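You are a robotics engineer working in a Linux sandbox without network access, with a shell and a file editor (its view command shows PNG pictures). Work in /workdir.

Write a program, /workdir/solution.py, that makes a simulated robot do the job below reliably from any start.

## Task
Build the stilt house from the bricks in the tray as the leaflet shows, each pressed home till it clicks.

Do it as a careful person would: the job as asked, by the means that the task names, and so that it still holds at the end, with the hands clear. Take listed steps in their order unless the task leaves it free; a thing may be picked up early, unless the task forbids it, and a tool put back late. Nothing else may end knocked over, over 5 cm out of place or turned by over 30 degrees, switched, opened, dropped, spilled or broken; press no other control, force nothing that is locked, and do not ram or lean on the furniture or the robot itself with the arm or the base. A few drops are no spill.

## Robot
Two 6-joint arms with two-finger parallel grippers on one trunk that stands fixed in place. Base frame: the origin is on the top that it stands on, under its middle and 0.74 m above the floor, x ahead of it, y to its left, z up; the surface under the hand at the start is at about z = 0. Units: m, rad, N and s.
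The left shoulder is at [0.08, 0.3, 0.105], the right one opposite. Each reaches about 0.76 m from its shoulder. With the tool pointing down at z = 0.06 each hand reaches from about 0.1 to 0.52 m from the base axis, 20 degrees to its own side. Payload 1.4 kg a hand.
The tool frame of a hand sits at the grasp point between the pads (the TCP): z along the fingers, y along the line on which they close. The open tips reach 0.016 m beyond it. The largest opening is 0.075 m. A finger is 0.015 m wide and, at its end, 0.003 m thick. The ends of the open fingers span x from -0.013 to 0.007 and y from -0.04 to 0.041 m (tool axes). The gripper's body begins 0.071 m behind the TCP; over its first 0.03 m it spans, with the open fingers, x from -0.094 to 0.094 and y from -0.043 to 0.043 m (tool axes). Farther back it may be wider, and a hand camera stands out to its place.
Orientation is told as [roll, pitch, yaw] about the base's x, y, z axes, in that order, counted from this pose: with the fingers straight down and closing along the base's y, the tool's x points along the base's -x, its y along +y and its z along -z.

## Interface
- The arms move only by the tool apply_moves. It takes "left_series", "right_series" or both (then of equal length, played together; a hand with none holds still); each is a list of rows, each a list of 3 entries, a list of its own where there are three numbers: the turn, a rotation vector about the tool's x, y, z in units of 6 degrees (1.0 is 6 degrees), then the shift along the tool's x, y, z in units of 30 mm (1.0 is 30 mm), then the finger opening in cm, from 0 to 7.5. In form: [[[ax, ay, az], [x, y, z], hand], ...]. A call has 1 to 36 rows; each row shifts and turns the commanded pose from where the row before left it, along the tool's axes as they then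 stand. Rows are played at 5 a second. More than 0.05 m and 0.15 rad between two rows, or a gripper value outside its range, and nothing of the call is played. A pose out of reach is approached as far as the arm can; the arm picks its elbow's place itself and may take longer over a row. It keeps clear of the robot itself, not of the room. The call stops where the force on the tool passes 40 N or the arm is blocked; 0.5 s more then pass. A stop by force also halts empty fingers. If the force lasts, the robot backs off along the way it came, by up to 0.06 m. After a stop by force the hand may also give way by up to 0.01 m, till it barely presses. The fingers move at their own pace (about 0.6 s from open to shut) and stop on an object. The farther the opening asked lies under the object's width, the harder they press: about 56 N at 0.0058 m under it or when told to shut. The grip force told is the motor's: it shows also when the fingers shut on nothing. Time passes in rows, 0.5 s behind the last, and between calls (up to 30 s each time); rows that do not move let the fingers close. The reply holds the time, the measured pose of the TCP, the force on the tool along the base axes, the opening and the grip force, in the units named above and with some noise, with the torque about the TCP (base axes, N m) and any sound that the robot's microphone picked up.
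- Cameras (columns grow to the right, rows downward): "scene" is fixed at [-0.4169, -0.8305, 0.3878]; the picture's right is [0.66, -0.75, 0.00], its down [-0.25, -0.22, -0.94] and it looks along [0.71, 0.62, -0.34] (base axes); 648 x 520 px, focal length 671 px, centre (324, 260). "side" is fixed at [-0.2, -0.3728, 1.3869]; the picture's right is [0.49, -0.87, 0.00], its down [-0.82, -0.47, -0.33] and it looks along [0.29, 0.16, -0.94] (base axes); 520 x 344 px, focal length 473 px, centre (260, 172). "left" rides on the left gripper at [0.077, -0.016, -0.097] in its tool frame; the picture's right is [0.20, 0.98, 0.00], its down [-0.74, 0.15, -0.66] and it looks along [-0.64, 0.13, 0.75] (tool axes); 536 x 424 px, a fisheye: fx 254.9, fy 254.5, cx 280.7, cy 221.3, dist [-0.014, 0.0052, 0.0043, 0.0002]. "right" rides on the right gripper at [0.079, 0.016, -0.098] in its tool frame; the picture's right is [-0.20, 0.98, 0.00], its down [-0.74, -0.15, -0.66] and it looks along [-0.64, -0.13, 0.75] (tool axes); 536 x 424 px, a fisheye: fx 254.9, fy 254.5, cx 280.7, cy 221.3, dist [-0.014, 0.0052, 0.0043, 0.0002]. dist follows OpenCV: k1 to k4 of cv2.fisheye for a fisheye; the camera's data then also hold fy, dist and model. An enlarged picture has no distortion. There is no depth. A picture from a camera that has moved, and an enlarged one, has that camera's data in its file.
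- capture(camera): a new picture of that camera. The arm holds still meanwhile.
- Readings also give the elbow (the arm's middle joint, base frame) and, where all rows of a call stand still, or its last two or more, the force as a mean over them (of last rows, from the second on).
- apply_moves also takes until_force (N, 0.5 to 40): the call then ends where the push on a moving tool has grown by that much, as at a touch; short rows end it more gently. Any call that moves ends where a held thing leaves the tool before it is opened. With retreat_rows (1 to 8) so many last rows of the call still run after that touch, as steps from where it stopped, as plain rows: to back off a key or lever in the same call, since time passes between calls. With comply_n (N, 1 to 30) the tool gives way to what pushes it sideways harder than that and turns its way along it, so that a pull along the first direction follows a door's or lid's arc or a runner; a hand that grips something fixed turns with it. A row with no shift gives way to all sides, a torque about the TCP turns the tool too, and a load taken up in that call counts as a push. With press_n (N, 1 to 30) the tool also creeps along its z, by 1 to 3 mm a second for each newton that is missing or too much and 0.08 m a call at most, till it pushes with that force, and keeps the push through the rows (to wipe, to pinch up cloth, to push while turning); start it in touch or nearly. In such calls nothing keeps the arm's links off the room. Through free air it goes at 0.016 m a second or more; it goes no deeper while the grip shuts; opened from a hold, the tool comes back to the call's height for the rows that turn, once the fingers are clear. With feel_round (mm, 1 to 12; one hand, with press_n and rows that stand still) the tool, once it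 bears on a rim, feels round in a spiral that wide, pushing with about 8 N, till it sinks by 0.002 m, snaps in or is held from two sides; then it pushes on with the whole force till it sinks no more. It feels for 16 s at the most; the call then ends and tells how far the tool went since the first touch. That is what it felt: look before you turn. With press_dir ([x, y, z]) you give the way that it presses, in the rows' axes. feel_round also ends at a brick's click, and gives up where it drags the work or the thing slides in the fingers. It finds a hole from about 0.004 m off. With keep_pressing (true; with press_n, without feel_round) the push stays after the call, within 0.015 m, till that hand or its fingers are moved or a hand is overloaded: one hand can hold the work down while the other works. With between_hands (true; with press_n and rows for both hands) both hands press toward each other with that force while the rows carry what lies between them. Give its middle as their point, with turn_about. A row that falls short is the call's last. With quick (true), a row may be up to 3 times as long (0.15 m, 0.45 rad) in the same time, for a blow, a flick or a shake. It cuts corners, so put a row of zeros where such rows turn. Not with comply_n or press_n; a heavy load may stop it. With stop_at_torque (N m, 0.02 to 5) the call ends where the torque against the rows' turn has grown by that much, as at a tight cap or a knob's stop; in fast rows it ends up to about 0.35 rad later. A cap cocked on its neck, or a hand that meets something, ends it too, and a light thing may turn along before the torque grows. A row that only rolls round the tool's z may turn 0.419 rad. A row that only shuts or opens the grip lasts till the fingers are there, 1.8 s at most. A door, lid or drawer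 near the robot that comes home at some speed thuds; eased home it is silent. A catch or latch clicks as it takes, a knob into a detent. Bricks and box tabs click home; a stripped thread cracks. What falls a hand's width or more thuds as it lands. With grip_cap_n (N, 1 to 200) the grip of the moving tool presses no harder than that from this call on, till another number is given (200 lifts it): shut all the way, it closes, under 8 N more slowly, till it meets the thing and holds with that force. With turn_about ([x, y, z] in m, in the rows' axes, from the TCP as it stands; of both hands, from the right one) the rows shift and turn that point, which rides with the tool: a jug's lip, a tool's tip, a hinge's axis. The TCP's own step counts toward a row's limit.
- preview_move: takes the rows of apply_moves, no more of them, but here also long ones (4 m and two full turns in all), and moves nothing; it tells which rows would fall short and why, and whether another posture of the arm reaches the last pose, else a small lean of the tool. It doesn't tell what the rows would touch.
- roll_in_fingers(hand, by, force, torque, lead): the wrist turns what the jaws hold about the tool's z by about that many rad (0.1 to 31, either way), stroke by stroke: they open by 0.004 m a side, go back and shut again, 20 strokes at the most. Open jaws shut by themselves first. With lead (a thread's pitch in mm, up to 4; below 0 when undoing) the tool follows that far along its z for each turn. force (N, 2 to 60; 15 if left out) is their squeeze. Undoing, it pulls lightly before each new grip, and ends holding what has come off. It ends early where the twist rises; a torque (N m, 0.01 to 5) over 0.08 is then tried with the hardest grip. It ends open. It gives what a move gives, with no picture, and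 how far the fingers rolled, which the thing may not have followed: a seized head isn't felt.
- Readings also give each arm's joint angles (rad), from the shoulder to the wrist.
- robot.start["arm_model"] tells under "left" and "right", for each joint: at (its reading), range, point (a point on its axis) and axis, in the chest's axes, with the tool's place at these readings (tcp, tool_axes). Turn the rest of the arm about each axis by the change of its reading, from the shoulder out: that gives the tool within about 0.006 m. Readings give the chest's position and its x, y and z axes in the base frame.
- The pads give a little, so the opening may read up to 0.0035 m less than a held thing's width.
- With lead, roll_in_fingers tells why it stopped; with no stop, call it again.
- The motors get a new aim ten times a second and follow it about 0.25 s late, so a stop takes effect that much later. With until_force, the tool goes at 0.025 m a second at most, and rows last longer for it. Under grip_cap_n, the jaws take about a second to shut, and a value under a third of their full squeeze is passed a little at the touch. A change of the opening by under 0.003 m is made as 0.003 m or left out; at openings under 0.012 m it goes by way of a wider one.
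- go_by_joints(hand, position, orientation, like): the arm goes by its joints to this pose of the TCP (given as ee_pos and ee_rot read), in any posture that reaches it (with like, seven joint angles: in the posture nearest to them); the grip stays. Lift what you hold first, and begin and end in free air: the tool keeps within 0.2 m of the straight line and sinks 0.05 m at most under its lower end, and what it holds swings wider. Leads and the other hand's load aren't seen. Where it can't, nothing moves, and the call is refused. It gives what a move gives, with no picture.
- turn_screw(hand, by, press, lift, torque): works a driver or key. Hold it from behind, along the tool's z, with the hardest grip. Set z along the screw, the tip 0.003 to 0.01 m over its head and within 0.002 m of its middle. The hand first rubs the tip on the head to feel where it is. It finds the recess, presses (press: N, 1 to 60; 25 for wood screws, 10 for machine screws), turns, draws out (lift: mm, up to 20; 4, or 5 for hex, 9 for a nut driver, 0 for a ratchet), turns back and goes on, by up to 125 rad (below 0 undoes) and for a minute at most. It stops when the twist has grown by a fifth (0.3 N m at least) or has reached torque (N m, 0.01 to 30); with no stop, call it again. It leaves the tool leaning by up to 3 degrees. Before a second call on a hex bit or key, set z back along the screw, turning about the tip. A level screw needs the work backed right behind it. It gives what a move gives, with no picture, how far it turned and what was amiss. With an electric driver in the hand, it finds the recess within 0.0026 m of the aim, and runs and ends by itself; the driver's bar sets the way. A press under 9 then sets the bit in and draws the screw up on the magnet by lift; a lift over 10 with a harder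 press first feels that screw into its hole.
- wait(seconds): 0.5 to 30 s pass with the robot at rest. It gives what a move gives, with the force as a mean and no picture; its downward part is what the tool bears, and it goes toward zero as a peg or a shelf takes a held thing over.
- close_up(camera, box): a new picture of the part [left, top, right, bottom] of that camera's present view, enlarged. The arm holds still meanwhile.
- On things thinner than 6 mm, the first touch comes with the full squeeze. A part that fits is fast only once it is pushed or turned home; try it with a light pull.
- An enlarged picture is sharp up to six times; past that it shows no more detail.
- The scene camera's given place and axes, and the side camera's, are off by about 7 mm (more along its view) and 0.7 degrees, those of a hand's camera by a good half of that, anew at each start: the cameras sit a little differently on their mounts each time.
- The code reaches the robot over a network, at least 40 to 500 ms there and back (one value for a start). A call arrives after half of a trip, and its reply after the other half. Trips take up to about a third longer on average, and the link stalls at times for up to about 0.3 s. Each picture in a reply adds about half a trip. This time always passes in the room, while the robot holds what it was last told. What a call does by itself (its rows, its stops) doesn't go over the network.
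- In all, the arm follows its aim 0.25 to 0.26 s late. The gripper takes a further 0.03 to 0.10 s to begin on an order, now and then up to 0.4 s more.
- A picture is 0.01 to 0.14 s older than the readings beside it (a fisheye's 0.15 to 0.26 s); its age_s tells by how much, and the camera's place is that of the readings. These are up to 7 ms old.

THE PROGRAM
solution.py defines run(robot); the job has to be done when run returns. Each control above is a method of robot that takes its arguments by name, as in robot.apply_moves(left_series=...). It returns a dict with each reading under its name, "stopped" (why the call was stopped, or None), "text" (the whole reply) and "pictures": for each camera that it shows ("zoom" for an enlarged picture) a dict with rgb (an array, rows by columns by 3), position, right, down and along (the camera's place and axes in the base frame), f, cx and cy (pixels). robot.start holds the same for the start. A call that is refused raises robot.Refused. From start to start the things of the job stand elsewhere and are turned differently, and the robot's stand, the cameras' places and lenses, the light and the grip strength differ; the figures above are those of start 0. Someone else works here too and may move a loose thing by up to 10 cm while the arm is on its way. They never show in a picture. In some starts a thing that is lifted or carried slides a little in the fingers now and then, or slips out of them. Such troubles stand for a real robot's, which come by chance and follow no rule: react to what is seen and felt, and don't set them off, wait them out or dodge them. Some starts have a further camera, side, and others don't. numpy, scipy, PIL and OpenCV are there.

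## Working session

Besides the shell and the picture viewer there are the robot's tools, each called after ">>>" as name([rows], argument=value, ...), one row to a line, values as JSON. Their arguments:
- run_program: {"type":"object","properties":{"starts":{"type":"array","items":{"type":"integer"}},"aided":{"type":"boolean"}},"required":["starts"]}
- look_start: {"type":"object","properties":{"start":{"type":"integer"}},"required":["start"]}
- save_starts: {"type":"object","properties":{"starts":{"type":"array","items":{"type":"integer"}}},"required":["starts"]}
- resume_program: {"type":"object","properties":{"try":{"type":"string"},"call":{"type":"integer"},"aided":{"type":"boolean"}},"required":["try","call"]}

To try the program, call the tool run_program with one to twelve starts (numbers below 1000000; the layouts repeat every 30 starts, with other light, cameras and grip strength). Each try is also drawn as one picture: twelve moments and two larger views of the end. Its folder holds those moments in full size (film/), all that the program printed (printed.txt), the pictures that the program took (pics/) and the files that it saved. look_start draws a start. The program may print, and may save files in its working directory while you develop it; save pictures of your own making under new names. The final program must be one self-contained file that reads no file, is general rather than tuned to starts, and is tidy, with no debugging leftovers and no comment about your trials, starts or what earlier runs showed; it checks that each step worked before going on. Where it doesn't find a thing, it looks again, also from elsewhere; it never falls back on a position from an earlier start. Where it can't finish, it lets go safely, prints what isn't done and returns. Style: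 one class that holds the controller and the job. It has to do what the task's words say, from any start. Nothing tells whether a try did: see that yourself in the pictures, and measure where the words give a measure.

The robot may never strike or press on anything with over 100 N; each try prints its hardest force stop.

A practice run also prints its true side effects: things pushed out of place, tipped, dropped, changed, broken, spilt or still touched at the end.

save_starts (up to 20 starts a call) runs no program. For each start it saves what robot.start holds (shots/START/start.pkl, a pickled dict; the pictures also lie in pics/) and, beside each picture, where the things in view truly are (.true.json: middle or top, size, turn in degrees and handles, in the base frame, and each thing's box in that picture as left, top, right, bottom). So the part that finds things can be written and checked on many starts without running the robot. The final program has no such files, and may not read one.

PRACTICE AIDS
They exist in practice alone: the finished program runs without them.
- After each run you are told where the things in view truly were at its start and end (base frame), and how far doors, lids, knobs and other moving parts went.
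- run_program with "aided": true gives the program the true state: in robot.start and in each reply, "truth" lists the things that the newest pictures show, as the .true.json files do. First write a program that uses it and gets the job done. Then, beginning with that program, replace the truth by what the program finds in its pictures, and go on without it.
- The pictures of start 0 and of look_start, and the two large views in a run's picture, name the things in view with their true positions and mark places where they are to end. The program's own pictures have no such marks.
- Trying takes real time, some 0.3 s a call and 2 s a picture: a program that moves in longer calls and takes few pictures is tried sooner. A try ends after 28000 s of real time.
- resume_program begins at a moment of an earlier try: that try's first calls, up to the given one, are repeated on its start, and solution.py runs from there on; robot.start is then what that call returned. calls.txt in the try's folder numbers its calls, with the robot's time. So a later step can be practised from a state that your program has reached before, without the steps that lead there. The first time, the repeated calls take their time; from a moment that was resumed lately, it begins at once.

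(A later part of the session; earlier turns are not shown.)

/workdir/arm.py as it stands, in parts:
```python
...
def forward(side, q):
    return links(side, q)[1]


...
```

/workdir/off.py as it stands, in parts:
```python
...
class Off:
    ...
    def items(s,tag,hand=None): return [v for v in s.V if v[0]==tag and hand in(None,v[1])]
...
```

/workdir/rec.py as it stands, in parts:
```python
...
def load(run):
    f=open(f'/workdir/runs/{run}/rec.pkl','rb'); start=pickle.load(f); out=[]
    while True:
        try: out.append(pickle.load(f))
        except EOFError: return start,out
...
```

```bash
cd /workdir && cat > t20.py <<'E'
from body import *; import pickle,sys
np.set_printoptions(precision=1,suppress=True,linewidth=200,floatmode='fixed')
run=sys.argv[1]; R={}
for st in sys.argv[2:]:
    o=pickle.load(open(f'runs/{run}_start{st}/out.pkl','rb'))
    for pi,vi,q,via,got,lean in o: R.setdefault(vi,{}).setdefault((st,pi),[]).append(np.r_[(q+lean-got),gap(forward(1,q),forward(1,got))[3:],q-via]*1e3)
for vi in R:
    sd=np.sqrt(np.mean([np.var(x,0,ddof=1) for x in R[vi].values()],0)); print('variant',vi,'sd joints',sd[:6],'xyz',np.array2string(sd[6:9],precision=2))
    if vi in(1,3):
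      for k,x in R[vi].items(): x=np.array(x); print('    ',k,'lag',x[:,:6].mean(0),'sd',x[:,:6].std(0),'dq',x[:,9:].mean(0).round())
E
python3 t20.py 013 0 1 9
```

```text
variant 0 sd joints [1.3 2.4 2.7 1.9 2.1 2.6] xyz [0.36 0.36 0.87]
variant 1 sd joints [1.4 2.4 3.2 2.3 1.9 1.9] xyz [0.37 0.36 0.62]
     ('0', 0) lag [ -5.5  10.6  12.9  -7.9 -13.4 -11.2] sd [1.1 2.0 2.1 1.2 0.8 1.0] dq [-22.0  10.0  89.0 -99.0 -40.0 -45.0]
     ('0', 1) lag [11.7  4.7 23.1 -8.9 16.2 14.3] sd [0.7 1.5 2.2 2.3 2.4 1.2] dq [ 22.0   8.0  90.0 -98.0  40.0  45.0]
     ('0', 2) lag [ -2.2 -26.2  19.7  -5.3  -8.8  -6.3] sd [1.3 3.4 2.9 1.4 2.6 2.6] dq [ -22.0   -1.0  101.0 -100.0  -40.0  -45.0]
     ('1', 0) lag [ -7.9  11.3  14.4  -9.7 -12.6 -14.1] sd [2.3 1.0 2.6 1.5 1.0 2.0] dq [-22.0  10.0  89.0 -99.0 -40.0 -45.0]
     ('1', 1) lag [12.0  8.0 15.9 -6.3 15.3 17.4] sd [1.0 1.6 0.8 1.7 1.6 2.1] dq [ 22.0   8.0  90.0 -98.0  40.0  45.0]
     ('1', 2) lag [ -3.3 -25.3  17.8  -3.9 -10.3  -9.8] sd [1.5 2.5 3.3 1.8 1.6 0.9] dq [ -22.0   -1.0  101.0 -100.0  -40.0  -45.0]
     ('9', 0) lag [ -6.5  11.8  13.9  -8.3 -13.6 -12.8] sd [1.2 1.9 2.5 2.2 1.4 0.8] dq [-22.0  10.0  89.0 -99.0 -40.0 -45.0]
     ('9', 1) lag [ 14.1   4.4  24.5 -10.7  15.3  17.1] sd [1.0 2.2 3.8 2.6 1.4 2.3] dq [ 22.0   8.0  90.0 -98.0  40.0  45.0]
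     ('9', 2) lag [ -5.4 -25.4  16.8  -3.7 -12.6 -12.6] sd [0.7 2.0 4.0 3.3 1.5 1.4] dq [ -22.0   -1.0  101.0 -100.0  -40.0  -45.0]
variant 2 sd joints [1.4 7.5 2.9 2.3 1.8 2.4] xyz [0.37 0.36 1.12]
variant 3 sd joints [1.3 6.9 2.9 2.3 2.2 2.1] xyz [0.38 0.26 1.22]
     ('0', 0) lag [ -3.5   6.1  16.0  -5.9 -10.6 -11.6] sd [0.5 2.1 2.3 2.0 0.8 1.2] dq [-22.0   9.0  71.0 -79.0 -40.0 -45.0]
     ('0', 1) lag [12.6  5.8 18.7 -5.5 17.6 15.4] sd [1.8 3.2 1.7 1.0 2.7 3.0] dq [ 22.0   7.0  71.0 -78.0  40.0  45.0]
     ('0', 2) lag [ -5.3 -17.4  23.3  -9.9 -11.3 -12.6] sd [ 0.9 10.2  2.3  1.6  2.5  2.3] dq [-22.0  -0.0  80.0 -79.0 -40.0 -45.0]
     ('1', 0) lag [ -5.4   7.8  13.2  -4.4 -10.8 -11.4] sd [0.8 2.1 1.9 1.2 1.5 1.0] dq [-22.0   9.0  71.0 -79.0 -40.0 -45.0]
     ('1', 1) lag [12.6  7.2 13.4 -6.2 16.3 18.0] sd [1.5 2.9 2.9 2.9 2.4 2.5] dq [ 22.0   7.0  71.0 -78.0  40.0  45.0]
     ('1', 2) lag [ -7.9 -15.6  19.3  -7.8 -12.8 -14.0] sd [ 1.5 10.2  2.9  2.2  2.0  1.8] dq [-22.0  -0.0  80.0 -79.0 -40.0 -45.0]
     ('9', 0) lag [ -3.8   8.2  18.6  -8.4 -13.2 -10.6] sd [0.6 1.3 3.7 2.3 1.7 1.5] dq [-22.0   9.0  71.0 -79.0 -40.0 -45.0]
     ('9', 1) lag [14.2  6.3 19.2 -7.1 15.9 17.4] sd [1.2 1.8 2.7 2.6 1.6 1.6] dq [ 22.0   7.0  71.0 -78.0  40.0  45.0]
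     ('9', 2) lag [ -8.4 -15.1  17.2  -5.7 -13.3 -13.7] sd [ 1.0 10.1  2.6  2.0  2.0  1.6] dq [-22.0  -0.0  80.0 -79.0 -40.0 -45.0]
variant 4 sd joints [1.6 8.1 3.7 2.5 1.6 1.7] xyz [0.55 0.46 0.61]
```

```bash
cd /workdir && ls && wc -l geo.py arm.py body.py see.py plan.py && cat geo.py
```

```text
__pycache__
arm.py
body.py
dbg.py
dev.py
exp2.py
exp3.py
exp4.py
geo.py
kin.py
lay.py
lib0.py
off.py
pics
plan.py
rec.py
runs
see.py
shots
solution.py
start0
t1.py
t10.py
t11.py
t12.py
t13.py
t14.py
t15.py
t16.py
t17.py
t18.py
t19.py
t2.py
t20.py
t3.py
t4.py
t5.py
t6.py
t7.py
t8.py
t9.py
tools_sheet.py
v
vis.py
  549 geo.py
   90 arm.py
  217 body.py
   89 see.py
  195 plan.py
 1140 total
from itertools import islice
from types import SimpleNamespace as NS

import cv2
import numpy as np
from scipy.optimize import least_squares
from scipy.spatial import ConvexHull

# ---------------------------------------------------------------- rigid motions

EYE = np.eye(4)
DOWN = np.diag([-1.0, 1.0, -1.0])


def rx(a):
    c, s = np.cos(a), np.sin(a)
    return np.array([[1, 0, 0], [0, c, -s], [0, s, c]])


def ry(a):
    c, s = np.cos(a), np.sin(a)
    return np.array([[c, 0, s], [0, 1, 0], [-s, 0, c]])


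def rz(a):
    c, s = np.cos(a), np.sin(a)
    return np.array([[c, -s, 0], [s, c, 0], [0, 0, 1]])


def rotation(vector):
    return cv2.Rodrigues(np.array(vector, float))[0]


def rotvec(R):
    v = np.array([R[2, 1] - R[1, 2], R[0, 2] - R[2, 0], R[1, 0] - R[0, 1]]) / 2
    s, c = np.linalg.norm(v), (R[0, 0] + R[1, 1] + R[2, 2] - 1) / 2
    if c < -0.99:
        return cv2.Rodrigues(np.ascontiguousarray(R[:3, :3]))[0].ravel()
    return v * np.arctan2(s, c) / s if s > 1e-9 else v


def pose(R=EYE[:3, :3], p=(0, 0, 0)):
    T = np.eye(4)
    T[:3, :3], T[:3, 3] = R, p
    return T


def shift(x=0.0, y=0.0, z=0.0):
    return pose(p=(x, y, z))


def inverse(T):
    return pose(T[:3, :3].T, -T[:3, :3].T @ T[:3, 3])


def apply(T, points):
    return np.asarray(points) @ T[:3, :3].T + T[:3, 3]


def nudge(x):
    """The pose for a small turn x[:3] and shift x[3:]."""
    return pose(rotation(x[:3]), x[3:])


def gap(A, B):
    """The turn and shift that lead from pose A to pose B, in A's axes."""
    D = inverse(A) @ B
    return np.r_[rotvec(D), D[:3, 3]]


def heading(T):
    return np.arctan2(T[1, 0], T[0, 0])


def wrap(a, period=2 * np.pi):
    return (a + period / 2) % period - period / 2


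def norm(v):
    return np.linalg.norm(v, axis=-1)


# ---------------------------------------------------------------- shapes

PITCH, BRICK, PLATE, PLAY = 0.016, 0.0192, 0.0064, 0.0002
STUD_HEIGHT, STUD_RADIUS, HOLE_RADIUS = 0.0045, 0.0046, 0.0028
SLOPE_LIP = 0.00675
TRAY, RIM, TRAY_HALF = 0.004, 0.011, np.array([0.132, 0.37])
WINDOW_SIDE, WINDOW_SILL, WINDOW_LINTEL = 0.005, 0.006, 0.006


def planes_of(corners):
    return np.unique(ConvexHull(corners).equations.round(7), axis=0)


def line_points(a, b, step=0.0015):
    a, b = np.array(a, float), np.array(b, float)
    n = max(2, int(norm(b - a) / step))
    return a + (np.arange(n)[:, None] + 0.5) / n * (b - a), np.tile((b - a) / norm(b - a), (n, 1))


def rests_of(corners, centre, turns):
    """The poses in which a shape can lie on the level z = 0 with its centre over the origin, upright first."""
    rests = []
    for plane in sorted(planes_of(corners), key=lambda p: p[2]):
        axis = np.cross(plane[:3], (0, 0, -1)) + (1e-9, 0, 0)
        T = pose(rotation(axis / norm(axis) * np.arccos(np.clip(-plane[2], -1, 1))))
        T = shift(*-apply(T, centre)[:2], -plane[3]) @ T
        feet = apply(T, corners)
        stable = ConvexHull(feet[feet[:, 2] < 3e-4, :2]).equations[:, 2].max() < -0.13 * apply(T, centre)[2]
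        if stable and not any(norm(rz(2 * np.pi * k / turns) @ T[2, :3] - R[2, :3]) < 0.2 for k in range(turns) for R in rests):
            rests.append(T)
    return rests


def make_shape(nx, ny, height, slope=False, window=False):
    """A brick of nx by ny studs about the middle of its underside; a slope falls toward +x.

    edges holds points on its visible edges, each with its tangent and, where one side of the
    edge is known to be the brighter, the way to that side.
    """
    a, b = nx * PITCH / 2 - PLAY, ny * PITCH / 2 - PLAY
    top = [(a, SLOPE_LIP), (PITCH - nx * PITCH / 2, height)] if slope else [(a, height)]
    profile = [(-a, 0), (a, 0)] + top + [(-a, height)]
    outlines = [profile]
    if window:
        w, lo, hi = a - WINDOW_SIDE, WINDOW_SILL, height - WINDOW_LINTEL
        outlines.append([(-w, lo), (w, lo), (w, hi), (-w, hi)])
    lines = [((x, -b, z), (x, b, z)) for x, z in profile]
    lines += [((x0, y, z0), (x1, y, z1)) for o in outlines for y in (-b, b)
              for (x0, z0), (x1, z1) in zip(o, o[1:] + o[:1])]
    edges = [np.c_[p, t, 0 * p] for p, t in (line_points(*line) for line in lines)]
    studs = PITCH * np.array([(i - (nx - 1) / 2, j - (ny - 1) / 2)
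                              for i in range(1 if slope else nx) for j in range(ny)])
    rim = height + STUD_HEIGHT
    for radius, z, n, side in ((STUD_RADIUS, rim, 14, -1), (HOLE_RADIUS, rim, 12, 1), (STUD_RADIUS, height, 10, 1)):
        t = (np.arange(n) + 0.5) * 2 * np.pi / n
        out, along = np.c_[np.cos(t), np.sin(t), 0 * t], np.c_[-np.sin(t), np.cos(t), 0 * t]
        edges += [np.c_[out * radius + (x, y, z), along, side * out] for x, y in studs]
    corners = np.array([(x, y, z) for x, z in profile for y in (-b, b)])
    turns = 1 if slope else 4 if nx == ny else 2
    tops = [(x + i * STUD_RADIUS, y + j * STUD_RADIUS, rim) for x, y in studs for i, j in ((1, 0), (-1, 0), (0, 1), (0, -1))]
    hull = np.vstack([corners, tops])
    hull, centre = hull[ConvexHull(hull).vertices], np.array([0, 0, height / 2])
    return NS(edges=np.vstack(edges), corners=hull, planes=planes_of(corners), studs=studs, half=np.array([a, b]),
              height=height, centre=centre, rests=rests_of(hull, centre, turns), turns=turns, slope=slope, window=window)


SHAPES = {
    "green": make_shape(8, 8, PLATE),
    "brown": make_shape(2, 2, BRICK),
    "beige": make_shape(6, 3, PLATE),
    "white": make_shape(4, 1, 2 * BRICK, window=True),
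    "yellow": make_shape(4, 1, 2 * BRICK, window=True),
    "red": make_shape(3, 4, BRICK, slope=True),
    "black": make_shape(4, 2, PLATE),
    "grey": make_shape(2, 2, BRICK, slope=True),
    "blue": make_shape(2, 2, BRICK),
}
# Lightness, redness and yellowness of the kinds against what they lie on, then that itself; and their spreads.
COLOURS = np.array([(-1.28, -1.0, 0.04), (-1.29, 0.38, 0.37), (-0.29, 0.06, 0.27), (-0.05, -0.06, -0.16),
                    (-0.55, 0.35, 1.39), (-0.84, 1.47, 0.8), (-1.55, -0.1, -0.33), (-0.52, -0.06, -0.22),
                    (-1.02, -0.55, -1.43), (0, 0, 0)], np.float32)
COLOUR_SPREADS = np.array([(0.4, 0.3, 0.15), (0.3, 0.13, 0.24), (0.3, 0.06, 0.09), (0.22, 0.05, 0.07),
                           (0.35, 0.12, 0.35), (0.35, 0.35, 0.25), (0.27, 0.07, 0.12), (0.22, 0.05, 0.07),
                           (0.35, 0.2, 0.35), (0.35, 0.05, 0.06)], np.float32)

# The outline of the finger on the tool's +y side as the hand camera sees it; y counts from its pad.
FINGER_OUTLINE = 1e-3 * np.array([(6.7, 21.6, -45), (6.6, 7.7, -11.2), (6.7, 2.9, 16), (6.7, 0, 16),
                                  (-5.9, 0, 16), (-32.6, 0.9, -15)])
# Cuts through that finger: z, its front and back along x, its thickness.
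FINGER_CUTS = 1e-3 * np.array([(16, 6.7, -5.9, 2.9), (-11.2, 6.7, -29.5, 7.7), (-33, 6.7, -52, 16.6),
                               (-46, 6.7, -94, 22), (-62, 6.7, -94, 23)])
TIP = 0.016


def solid(corners):
    return NS(corners=np.array(corners), planes=planes_of(corners), studs=())


def box(xs, ys, zs):
    return solid([(x, y, z) for x in xs for y in ys for z in zs])


def drum(x, y, radius, zs):
    return solid([(x + radius * np.cos(a), y + radius * np.sin(a), z) for a in np.arange(10) * np.pi / 5 for z in zs])


# The robot's pole and the feet of its arms.
ROBOT = [(shape, EYE) for shape in [drum(0, 0, 0.056, (0, 0.045)), drum(0, 0, 0.044, (0, 0.11)), drum(-0.02, 0, 0.04, (0, 0.3))]
         + [drum(0.06, y, 0.052, (0, 0.15)) for y in (-0.3, 0.3)]
         + [box((0.022, 0.098), (y - 0.102, y + 0.102), (0, 0.003)) for y in (-0.3, 0.3)]]
# In the tray's frame: its rim, and the leaflet's stand, which leans back behind it.
RIMS = ([box(side * TRAY_HALF[0] + np.array([-0.004, 0.004]), TRAY_HALF[1] * np.array([-1, 1]), (0, RIM)) for side in (1, -1)]
        + [box(TRAY_HALF[0] * np.array([-1, 1]), side * TRAY_HALF[1] + np.array([-0.004, 0.004]), (0, RIM)) for side in (1, -1)])
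LEAFLET = solid([(x, y, z) for x, z in ((0.145, 0), (0.285, 0.275), (0.33, 0)) for y in (-0.21, 0.24)])


def finger_edges(width):
    edges = []
    for side in (1, -1):
        outline = (FINGER_OUTLINE + (0, width / 2, 0)) * (1, side, 1)
        outward = [(0, side, 0), (0, side, 0), (1, 0, 1), (0, -side, 0), (0, -side, 0)]
        for a, b, out in zip(outline, outline[1:], outward):
            p, t = line_points(a, b, 0.001)
            edges.append(np.c_[p, t, np.tile(out, (len(p), 1))])
    return np.vstack(edges)


def finger_solids(width, grow=0.001):
    """Convex pieces that hold the fingers and the gripper's body, in the tool frame."""
    pieces = [[(x, y, z) for x in (0.008, -0.096) for y in (-0.045, 0.045) for z in (-0.056, -0.2)]]
    for side in (1, -1):
        for pair in zip(FINGER_CUTS, FINGER_CUTS[1:]):
            pieces.append([(x, side * (width / 2 + y), z + grow) for z, front, back, thick in pair
                           for x in (front + grow, back - grow) for y in (-grow, thick + grow)])
    return [solid(corners) for corners in pieces]


def hand_points(side):
    """Points that stand for a hand: x, y, z in the tool frame, a radius, and the finger (1, -1 or 0) that carries each."""
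    points = []
    for z in np.r_[np.arange(0.016, -0.015, -0.003), np.arange(-0.02, -0.063, -0.007)]:
        front, back, thick = (np.interp(-z, -FINGER_CUTS[:, 0], column) for column in FINGER_CUTS.T[1:])
        xs = np.linspace(back, front, int((front - back) / (0.003 + 0.15 * (TIP - z))) + 2)
        points += [(x, finger * y, z, 0.04 * max(0, -z), finger) for x in xs for y in (0, thick) for finger in (1, -1)]
    points += [(x, y, -0.062, 0.01, 0) for x in np.linspace(-0.088, 0, 6) for y in np.linspace(-0.04, 0.04, 6)]
    points += [(x, y, -0.08, 0.016, 0) for x in (-0.08, -0.044, -0.008) for y in (-0.03, 0, 0.03)]
    points += [(0.081, 0.016 * side, -0.101, 0.023, 0), (0.05, 0.012 * side, -0.11, 0.012, 0), (0.025, 0.008 * side, -0.118, 0.012, 0)]
    return np.array(points + [(-0.044, 0, z, 0.045, 0) for z in (-0.115, -0.145, -0.175)])


def outline_points(shape):
    """Points with no radius on a shape's edges."""
    return np.pad(np.vstack([shape.corners, shape.edges[~shape.edges[:, 6:].any(1), :3][::4]]), ((0, 0), (0, 1)))


def clearance(balls, solids, enough=0.02):
    """How far balls (x, y, z, radius) stay from (shape, pose) solids, up to what is enough."""
    radii = balls[:, 3:]
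    low, high, least = (balls[:, :3] - radii).min(0), (balls[:, :3] + radii).max(0), enough
    for shape, T in solids:
        corners = apply(T, shape.corners)
        start, end = corners.min(0) - least, corners.max(0) + least
        if least < -0.001 or (start > high).any() or (end < low).any():
            continue
        near = balls[((balls[:, :3] + radii > start) & (balls[:, :3] - radii < end)).all(1)]
        if len(near):
            local = (near[:, :3] - T[:3, 3]) @ T[:3, :3]
            away = (local @ shape.planes[:, :3].T + shape.planes[:, 3]).max(1)
            if len(shape.studs):
                first, last = shape.studs[0], shape.studs[-1]
< truncated lines 328-341 >
...0)).any(1)
    at_point = at_point[out]
    t = at_eye / (at_eye - at_point + 1e-12)
    out[out] = (np.where((at_eye > 0) & (at_point < 0), t, 0).max(1)
                < np.where((at_eye < 0) & (at_point > 0), t, 1).min(1))
    if len(shape.studs):
        ray = local - eye
        t = (np.array([shape.height, shape.height + STUD_HEIGHT - 5e-5]) - eye[2]) / (ray[:, 2:] + 1e-12)
        lo, hi = np.clip(t.min(1), 0, 1), np.clip(t.max(1), 0, 1)
        start, run = eye[:2] + lo[:, None] * ray[:, :2], (hi - lo)[:, None] * ray[:, :2]
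        i = np.flatnonzero((hi > lo) & ~out & (np.abs(start) < shape.half + 0.01).all(1))
        to_stud, run = shape.studs[None] - start[i, None], run[i, None]
        s = np.clip((to_stud * run).sum(2) / ((run ** 2).sum(2) + 1e-14), 0, 1)
        out[i] = (norm(to_stud - s[..., None] * run) < STUD_RADIUS - 5e-5).any(1)
    return out


def moved_edges(T, edges):
    R = T[:3, :3].T
    return np.c_[apply(T, edges[:, :3]), edges[:, 3:6] @ R, edges[:, 6:] @ R]


# ---------------------------------------------------------------- pictures

def project(picture, points):
    """Pixels of points given in the camera's frame."""
    x, y, z = np.moveaxis(np.asarray(points), -1, 0)
    if "dist" in picture:
        r = np.hypot(x, y) + 1e-12
        t = np.arctan2(r, z)
        scale = t * (1 + sum(k * t ** (2 * i + 2) for i, k in enumerate(picture["dist"]))) / r
    else:
        scale = 1 / np.maximum(z, 1e-6)
    return np.stack([picture["cx"] - 0.5 + picture["f"] * x * scale,
                     picture["cy"] - 0.5 + picture.get("fy", picture["f"]) * y * scale], -1)


def sample(image, pixels):
    pixels = pixels.astype(np.float32)
    return cv2.remap(image, pixels[..., 0], pixels[..., 1], cv2.INTER_LINEAR, borderMode=cv2.BORDER_REPLICATE)


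def make_patch(view, centre, radius, scale):
    """The part of a view round a point, as if seen head-on at so many pixels a metre."""
    aim = apply(inverse(view.camera), centre)
    ahead = aim / norm(aim)
    right = np.cross((0, 1, 0), ahead)
    right /= norm(right)
    R = np.c_[right, np.cross(ahead, right), ahead]
    half, f = int(radius * scale), scale * norm(aim)
    grid = (np.arange(2 * half) + 0.5 - half) / f
    pixels = project(view.picture, np.stack(np.broadcast_arrays(grid[None], grid[:, None], 1.0), -1) @ R.T)
    source = view.picture["rgb"].astype(np.float32)
    shrink = norm(pixels[half, half + 1] - pixels[half, half])
    source = cv2.GaussianBlur(source, (0, 0), max(0.6, 0.8 * shrink))
    valid = ((pixels > 1) & (pixels < np.array(source.shape[1::-1]) - 2)).all(-1)
    rgb = sample(source, pixels)
    valid = cv2.erode(valid.astype(np.uint8), np.ones((7, 7), np.uint8), borderValue=0)
    return NS(camera=view.camera @ pose(R), lens=dict(f=f, cx=half, cy=half), rgb=rgb, tones=tones_of(rgb), valid=valid,
              scale=scale, cache={})


def seen_edges(patch, edges, T, solids):
    """Those edge points of a model at T that lie in the patch and that no (shape, pose) hides."""
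    back = inverse(patch.camera)
    points = apply(back @ T, edges[:, :3])
    pixels = np.clip(project(patch.lens, points), 0, len(patch.valid) - 1).astype(int)
    keep = np.flatnonzero((patch.valid[pixels[:, 1], pixels[:, 0]] > 0) & (points[:, 2] > 0.02))
    for shape, place in solids:
        keep = keep[~hidden(shape, back @ place, points[keep])]
    return edges[keep]


def edge_pixels(patch, edges, T):
    """Pixels of edge points, their normals (toward the brighter side) and whether that side is known."""
    e = moved_edges(inverse(patch.camera) @ T, edges)
    pixels = project(patch.lens, e[:, :3])
    along = project(patch.lens, e[:, :3] + 1e-4 * e[:, 3:6]) - pixels
    normals = along[:, ::-1] * (-1, 1) / (norm(along)[:, None] + 1e-12)
    side = ((project(patch.lens, e[:, :3] + 1e-4 * e[:, 6:]) - pixels) * normals).sum(1)
    return pixels, normals * np.where(side < 0, -1, 1)[:, None], edges[:, 6:].any(1)


def saturate(contrast):
    return contrast / (contrast + 0.12)


def find_edges(patch, pixels, normals, signed, reach):
    """Offset and strength of the likeliest edge along each normal."""
    steps = np.arange(-reach - 2, reach + 3)
    line = pixels[:, None] + steps[:, None] * normals[:, None]
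    across = normals[:, None, ::-1] * (1, -1)
    profile = sum(sample(patch.tones, line + k * across) for k in (-1.5, 0, 1.5)) / 3
    slope = profile[:, 2:] - profile[:, :-2]
    strength = np.where(signed[:, None], np.maximum(slope[..., 0], -0.25 * slope[..., 0]), norm(slope))
    inner = strength[:, 1:-1]
    score = ((inner >= strength[:, :-2]) & (inner > strength[:, 2:])) * saturate(inner)
    score = score * np.exp(-0.5 * (steps[2:-2] / (0.6 * reach)) ** 2)
    i, j = np.arange(len(pixels)), score.argmax(1)
    a, b, c = strength[i, j], strength[i, j + 1], strength[i, j + 2]
    found = score[i, j] > 0
    return (steps[j + 2] + 0.5 * (a - c) / np.minimum(a - 2 * b + c, -1e-6)) * found, b * found


def refine(sights, T, prior, spread, reaches=(5, 4, 3, 2, 2)):
    """Fit a model's pose to the edges in one or more (patch, edge points).

    spread tells how far the pose may lie from prior: three turns and three shifts, in its axes.
    """
    stiffness = 4 / np.square(spread)
    for reach in reaches:
        matches = []
        for patch, edges in sights:
            pixels, normals, signed = edge_pixels(patch, edges, T)
            offsets, strength = find_edges(patch, pixels, normals, signed, reach)
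            matches.append((normals, (pixels * normals).sum(1) + offsets, saturate(strength) * (strength > 0.02)))
        for _ in range(3):
            A, b, merits = np.zeros((6, 6)), stiffness * gap(T, prior), []
            for (patch, edges), (normals, wanted, trust) in zip(sights, matches):
                to_camera = inverse(patch.camera) @ T
                points = apply(to_camera, edges[:, :3])
                miss = wanted - (project(patch.lens, points) * normals).sum(1)
                pull = np.c_[normals, -(normals * points[:, :2]).sum(1) / points[:, 2]]
                pull = patch.lens["f"] / points[:, 2:] * pull @ to_camera[:3, :3]
                J = np.c_[np.cross(edges[:, :3], pull), pull]
                weighted = J.T * trust / (1 + (miss / (0.3 * reach)) ** 2)
                A, b = A + weighted @ J, b + weighted @ miss
                merits.append(trust * np.exp(-0.5 * (miss / 0.8) ** 2))
            T = T @ nudge(np.linalg.solve(A + np.diag(stiffness), b))
    merits = np.concatenate(merits)
    return NS(T=T, score=merits.mean(), merits=merits, information=A / 4, count=len(merits))


def responses(patch, margin):
    """Half-size maps of how well an edge fits each pixel: 16 signed directions, then 8 unsigned."""
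    if margin not in patch.cache:
        small = cv2.resize(patch.tones, None, fx=0.5, fy=0.5, interpolation=cv2.INTER_AREA)
        gx, gy = cv2.Sobel(small, -1, 1, 0) / 4, cv2.Sobel(small, -1, 0, 1) / 4
        grey, full = np.hypot(gx[..., 0], gy[..., 0]) + 1e-4, np.sqrt((gx ** 2 + gy ** 2).sum(2)) + 1e-4
        angles = np.arange(16) * np.pi / 8
        maps = [np.maximum((gx[..., 0] * np.cos(a) + gy[..., 0] * np.sin(a)) / grey, 0) ** 3 * saturate(grey)
                for a in angles]
        maps += [(norm(gx * np.cos(a) + gy * np.sin(a)) / full) ** 4 * saturate(full) for a in angles[:8]]
        valid = patch.valid[::2, ::2]
        maps = [cv2.GaussianBlur(m, (0, 0), 0.8) - 0.8 * cv2.GaussianBlur(m, (0, 0), 5) for m in maps]
        patch.cache[margin] = np.array([np.pad(m * valid, margin) for m in maps], np.float32)
    return patch.cache[margin]


def slide(patch, edges, T, reach):
    """Shift a model across the patch to where its edges fit best: the score and the pose."""
    margin = int(reach * patch.scale / 2)
    maps = responses(patch, margin)
    edges = edges[::max(1, len(edges) // 400)]
    pixels, normals, signed = edge_pixels(patch, edges, T)
    bins = np.round(np.arctan2(normals[:, 1], normals[:, 0]) * 8 / np.pi).astype(int)
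    bins = np.where(signed, bins % 16, 16 + bins % 8)
    cells = np.clip(np.round(pixels / 2 - 0.25), 0, len(patch.valid) // 2 - 1).astype(int)
    total = np.zeros((2 * margin + 1,) * 2, np.float32)
    for k, (x, y) in zip(bins, cells):
        total += maps[k, y:y + 2 * margin + 1, x:x + 2 * margin + 1]
    row, column = np.unravel_index(total.argmax(), total.shape)
    depth = apply(inverse(patch.camera) @ T, edges[:, :3].mean(0))[2]
    step = patch.camera[:3, :2] @ (np.array([column, row]) - margin) * 2 * depth / patch.lens["f"]
    return total.max() / len(edges), shift(*step) @ T


def tones_of(rgb):
    """Lightness, redness and yellowness, on a log scale."""
    r, g, b = np.moveaxis(np.log(rgb + 20.0), -1, 0)
    return np.stack([np.log(rgb.mean(-1) + 20), 1.2 * (r - g), 0.7 * (r + g) - 1.4 * b], -1).astype(np.float32)


def cover(view, solids):
    """The pixels of a view that these (shape, pose) fill."""
    mask = np.zeros(view.picture["rgb"].shape[:2], np.uint8)
    for shape, T in solids:
        corners = apply(inverse(view.camera) @ T, shape.corners)
        corners = corners[corners[:, 2] > 0]
        if len(corners) > 2:
            pixels = np.clip(project(view.picture, corners), -5000, 5000)
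            cv2.fillConvexPoly(mask, cv2.convexHull(pixels.round().astype(np.int32)), 1)
    return mask


def usable(view, solids=()):
    """The pixels of a view that show neither the hand, these solids nor the lens's rim."""
    picture = view.picture
    free = 1 - cover(view, view.hand + list(solids))
    free[[0, -1]] = free[:, [0, -1]] = 0
    if "dist" in picture:
        free &= cv2.circle(0 * free, (int(picture["cx"]), int(picture["cy"])), int(picture["f"]), 1, -1)
    return cv2.erode(free, np.ones((7, 7), np.uint8))


def on_level(view, pixels, z):
    """Where the rays through these pixels meet a level plane."""
    picture = view.picture
    u = (np.reshape(pixels, (-1, 2)) + 0.5 - (picture["cx"], picture["cy"])) / (picture["f"], picture.get("fy", picture["f"]))
    if "dist" in picture:
        u = cv2.fisheye.undistortPoints(u[None], np.eye(3), np.array(picture["dist"], float))[0]
    rays = np.c_[u, np.ones(len(u))] @ view.camera[:3, :3].T
    return view.camera[:3, 3] + rays * (z - view.camera[2, 3]) / np.minimum(rays[:, 2:], -0.05)


def colour_names(view, free):
    """For each pixel the number of the kind whose colour it has."""
    tones = tones_of(cv2.GaussianBlur(view.picture["rgb"], (0, 0), 1.0))
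    busy = cv2.GaussianBlur(cv2.cornerMinEigenVal(tones[..., 0].copy(), 7, ksize=3), (0, 0), 2) > 0.03 ** 2
    plain, ground = (free > 0) & ~busy, np.median(tones[free > 0], 0)
    for tolerance in ((1.1, 0.15, 0.3), (0.4, 0.08, 0.1)):
        weight = plain * (np.abs(tones - ground) < tolerance).all(2)
        sums = cv2.resize(np.dstack([tones * weight[..., None], weight]).astype(np.float32), None, fx=0.25, fy=0.25,
                          interpolation=cv2.INTER_AREA)
        sums = cv2.GaussianBlur(sums, (0, 0), 4) + 0.03 * cv2.GaussianBlur(sums, (0, 0), 12)
        ground = cv2.resize(sums[..., :3] / (sums[..., 3:] + 1e-9), free.shape[::-1])
    costs = [(((tones - ground - colour) / spread) ** 2).sum(2) + np.log(spread).sum()
             for colour, spread in zip(COLOURS, COLOUR_SPREADS)]
    return np.argmin(costs, 0)


def blobs(mask, least):
    """The outlines of a mask's patches of at least so many pixels, the largest first."""
    mask = mask.astype(np.uint8)
    for operation, size in ((cv2.MORPH_OPEN, 3), (cv2.MORPH_CLOSE, 5), (cv2.MORPH_OPEN, 7)):
        mask = cv2.morphologyEx(mask, operation, cv2.getStructuringElement(cv2.MORPH_ELLIPSE, (size, size)))
    outlines = cv2.findContours(mask, cv2.RETR_EXTERNAL, cv2.CHAIN_APPROX_NONE)[0]
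    return sorted((o[:, 0] for o in outlines if cv2.contourArea(o) >= least), key=cv2.contourArea, reverse=True)


def green_patches(view):
    """Outlines of the green patches that have about the base plate's size, each with a pose for it."""
    found = []
    for outline in blobs((tones_of(view.picture["rgb"])[..., 1] < -0.35) * usable(view), 300):
        flat = on_level(view, outline, 0.01)[:, :2].astype(np.float32)
        middle, size, angle = cv2.minAreaRect(flat)
        misfit = np.abs(np.log(np.array(size) / 0.13 + 1e-6)).sum() + 2 - 2 * cv2.contourArea(flat) / (np.prod(size) + 1e-9)
        if misfit < 1.2:
            found.append((misfit, outline, pose(rz(np.radians(angle)), (*middle, TRAY))))
    return [f[1:] for f in sorted(found, key=lambda f: f[0])]


def fit_outline(view, shape, outline, guess):
    """The pose near a guess at which a shape has this outline in the picture."""
    t = np.arange(48) * np.pi / 24
    ways = np.array([np.cos(t), np.sin(t)])
    size = view.picture["f"] / norm(guess[:3, 3] - view.camera[:3, 3]) * 0.001

    def misses(x):
        pixels = project(view.picture, apply(inverse(view.camera) @ guess @ nudge(x), shape.corners))
        return np.r_[((pixels @ ways).max(0) - (outline @ ways).max(0)) / size, x / (0.06, 0.06, 0.1, 0.05, 0.05, 0.02)]

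    return guess @ nudge(least_squares(misses, np.zeros(6), loss="cauchy", x_scale=0.01).x)


def find_tray(views, inside):
    """The pose of the tray round a point, with x toward its far side."""
    cell, count = 0.002, 340
    steps = cell * np.arange(-count, count + 1)
    grid = np.stack(np.broadcast_arrays(inside[0] + steps, inside[1] + steps[:, None], RIM), -1)
    total, weights = 0, 0.05
    for view in views:
        points = apply(inverse(view.camera), grid)
        pixels, steep = project(view.picture, points), view.camera[2, 3] / norm(points)
        light = cv2.GaussianBlur(sample(tones_of(view.picture["rgb"])[..., 0], pixels), (0, 0), 1)
        weight = cv2.erode(sample(usable(view), pixels), np.ones((5, 5))) * (steep > 0.3) * steep ** 2
        total += weight * np.minimum(cv2.morphologyEx(light, cv2.MORPH_TOPHAT, np.ones((6, 6))), 0.12)
        weights += weight
    ridges, (a, b) = (total / weights).astype(np.float32), np.round(TRAY_HALF / cell).astype(int)

    def best_at(degrees):
        turned = cv2.warpAffine(ridges, cv2.getRotationMatrix2D((count, count), degrees, 1), ridges.shape)
        sides = []
        for axis, run, away in ((1, (1, 2 * b), a), (0, (2 * a, 1), b)):
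            line = cv2.blur(turned, run)
            line = np.clip(line - np.maximum(np.roll(line, 4, axis), np.roll(line, -4, axis)), 0, 0.05)
            line = cv2.GaussianBlur(line, (0, 0), 1.5) + 0.003
            sides += [np.roll(line, k, axis)[count - b:count + b, count - a:count + a] for k in (away, -away)]
        _, score, _, at = cv2.minMaxLoc(np.prod(sides, 0))
        return score, degrees, cell * (at[0] - a), cell * (at[1] - b)

    rough = max(map(best_at, np.arange(-75, 75, 1.0)))[1]
    _, degrees, x, y = max(map(best_at, rough + np.arange(-0.8, 0.9, 0.2)))
    return pose(rz(np.radians(degrees)), (*inside[:2], 0)) @ shift(x, y)
```

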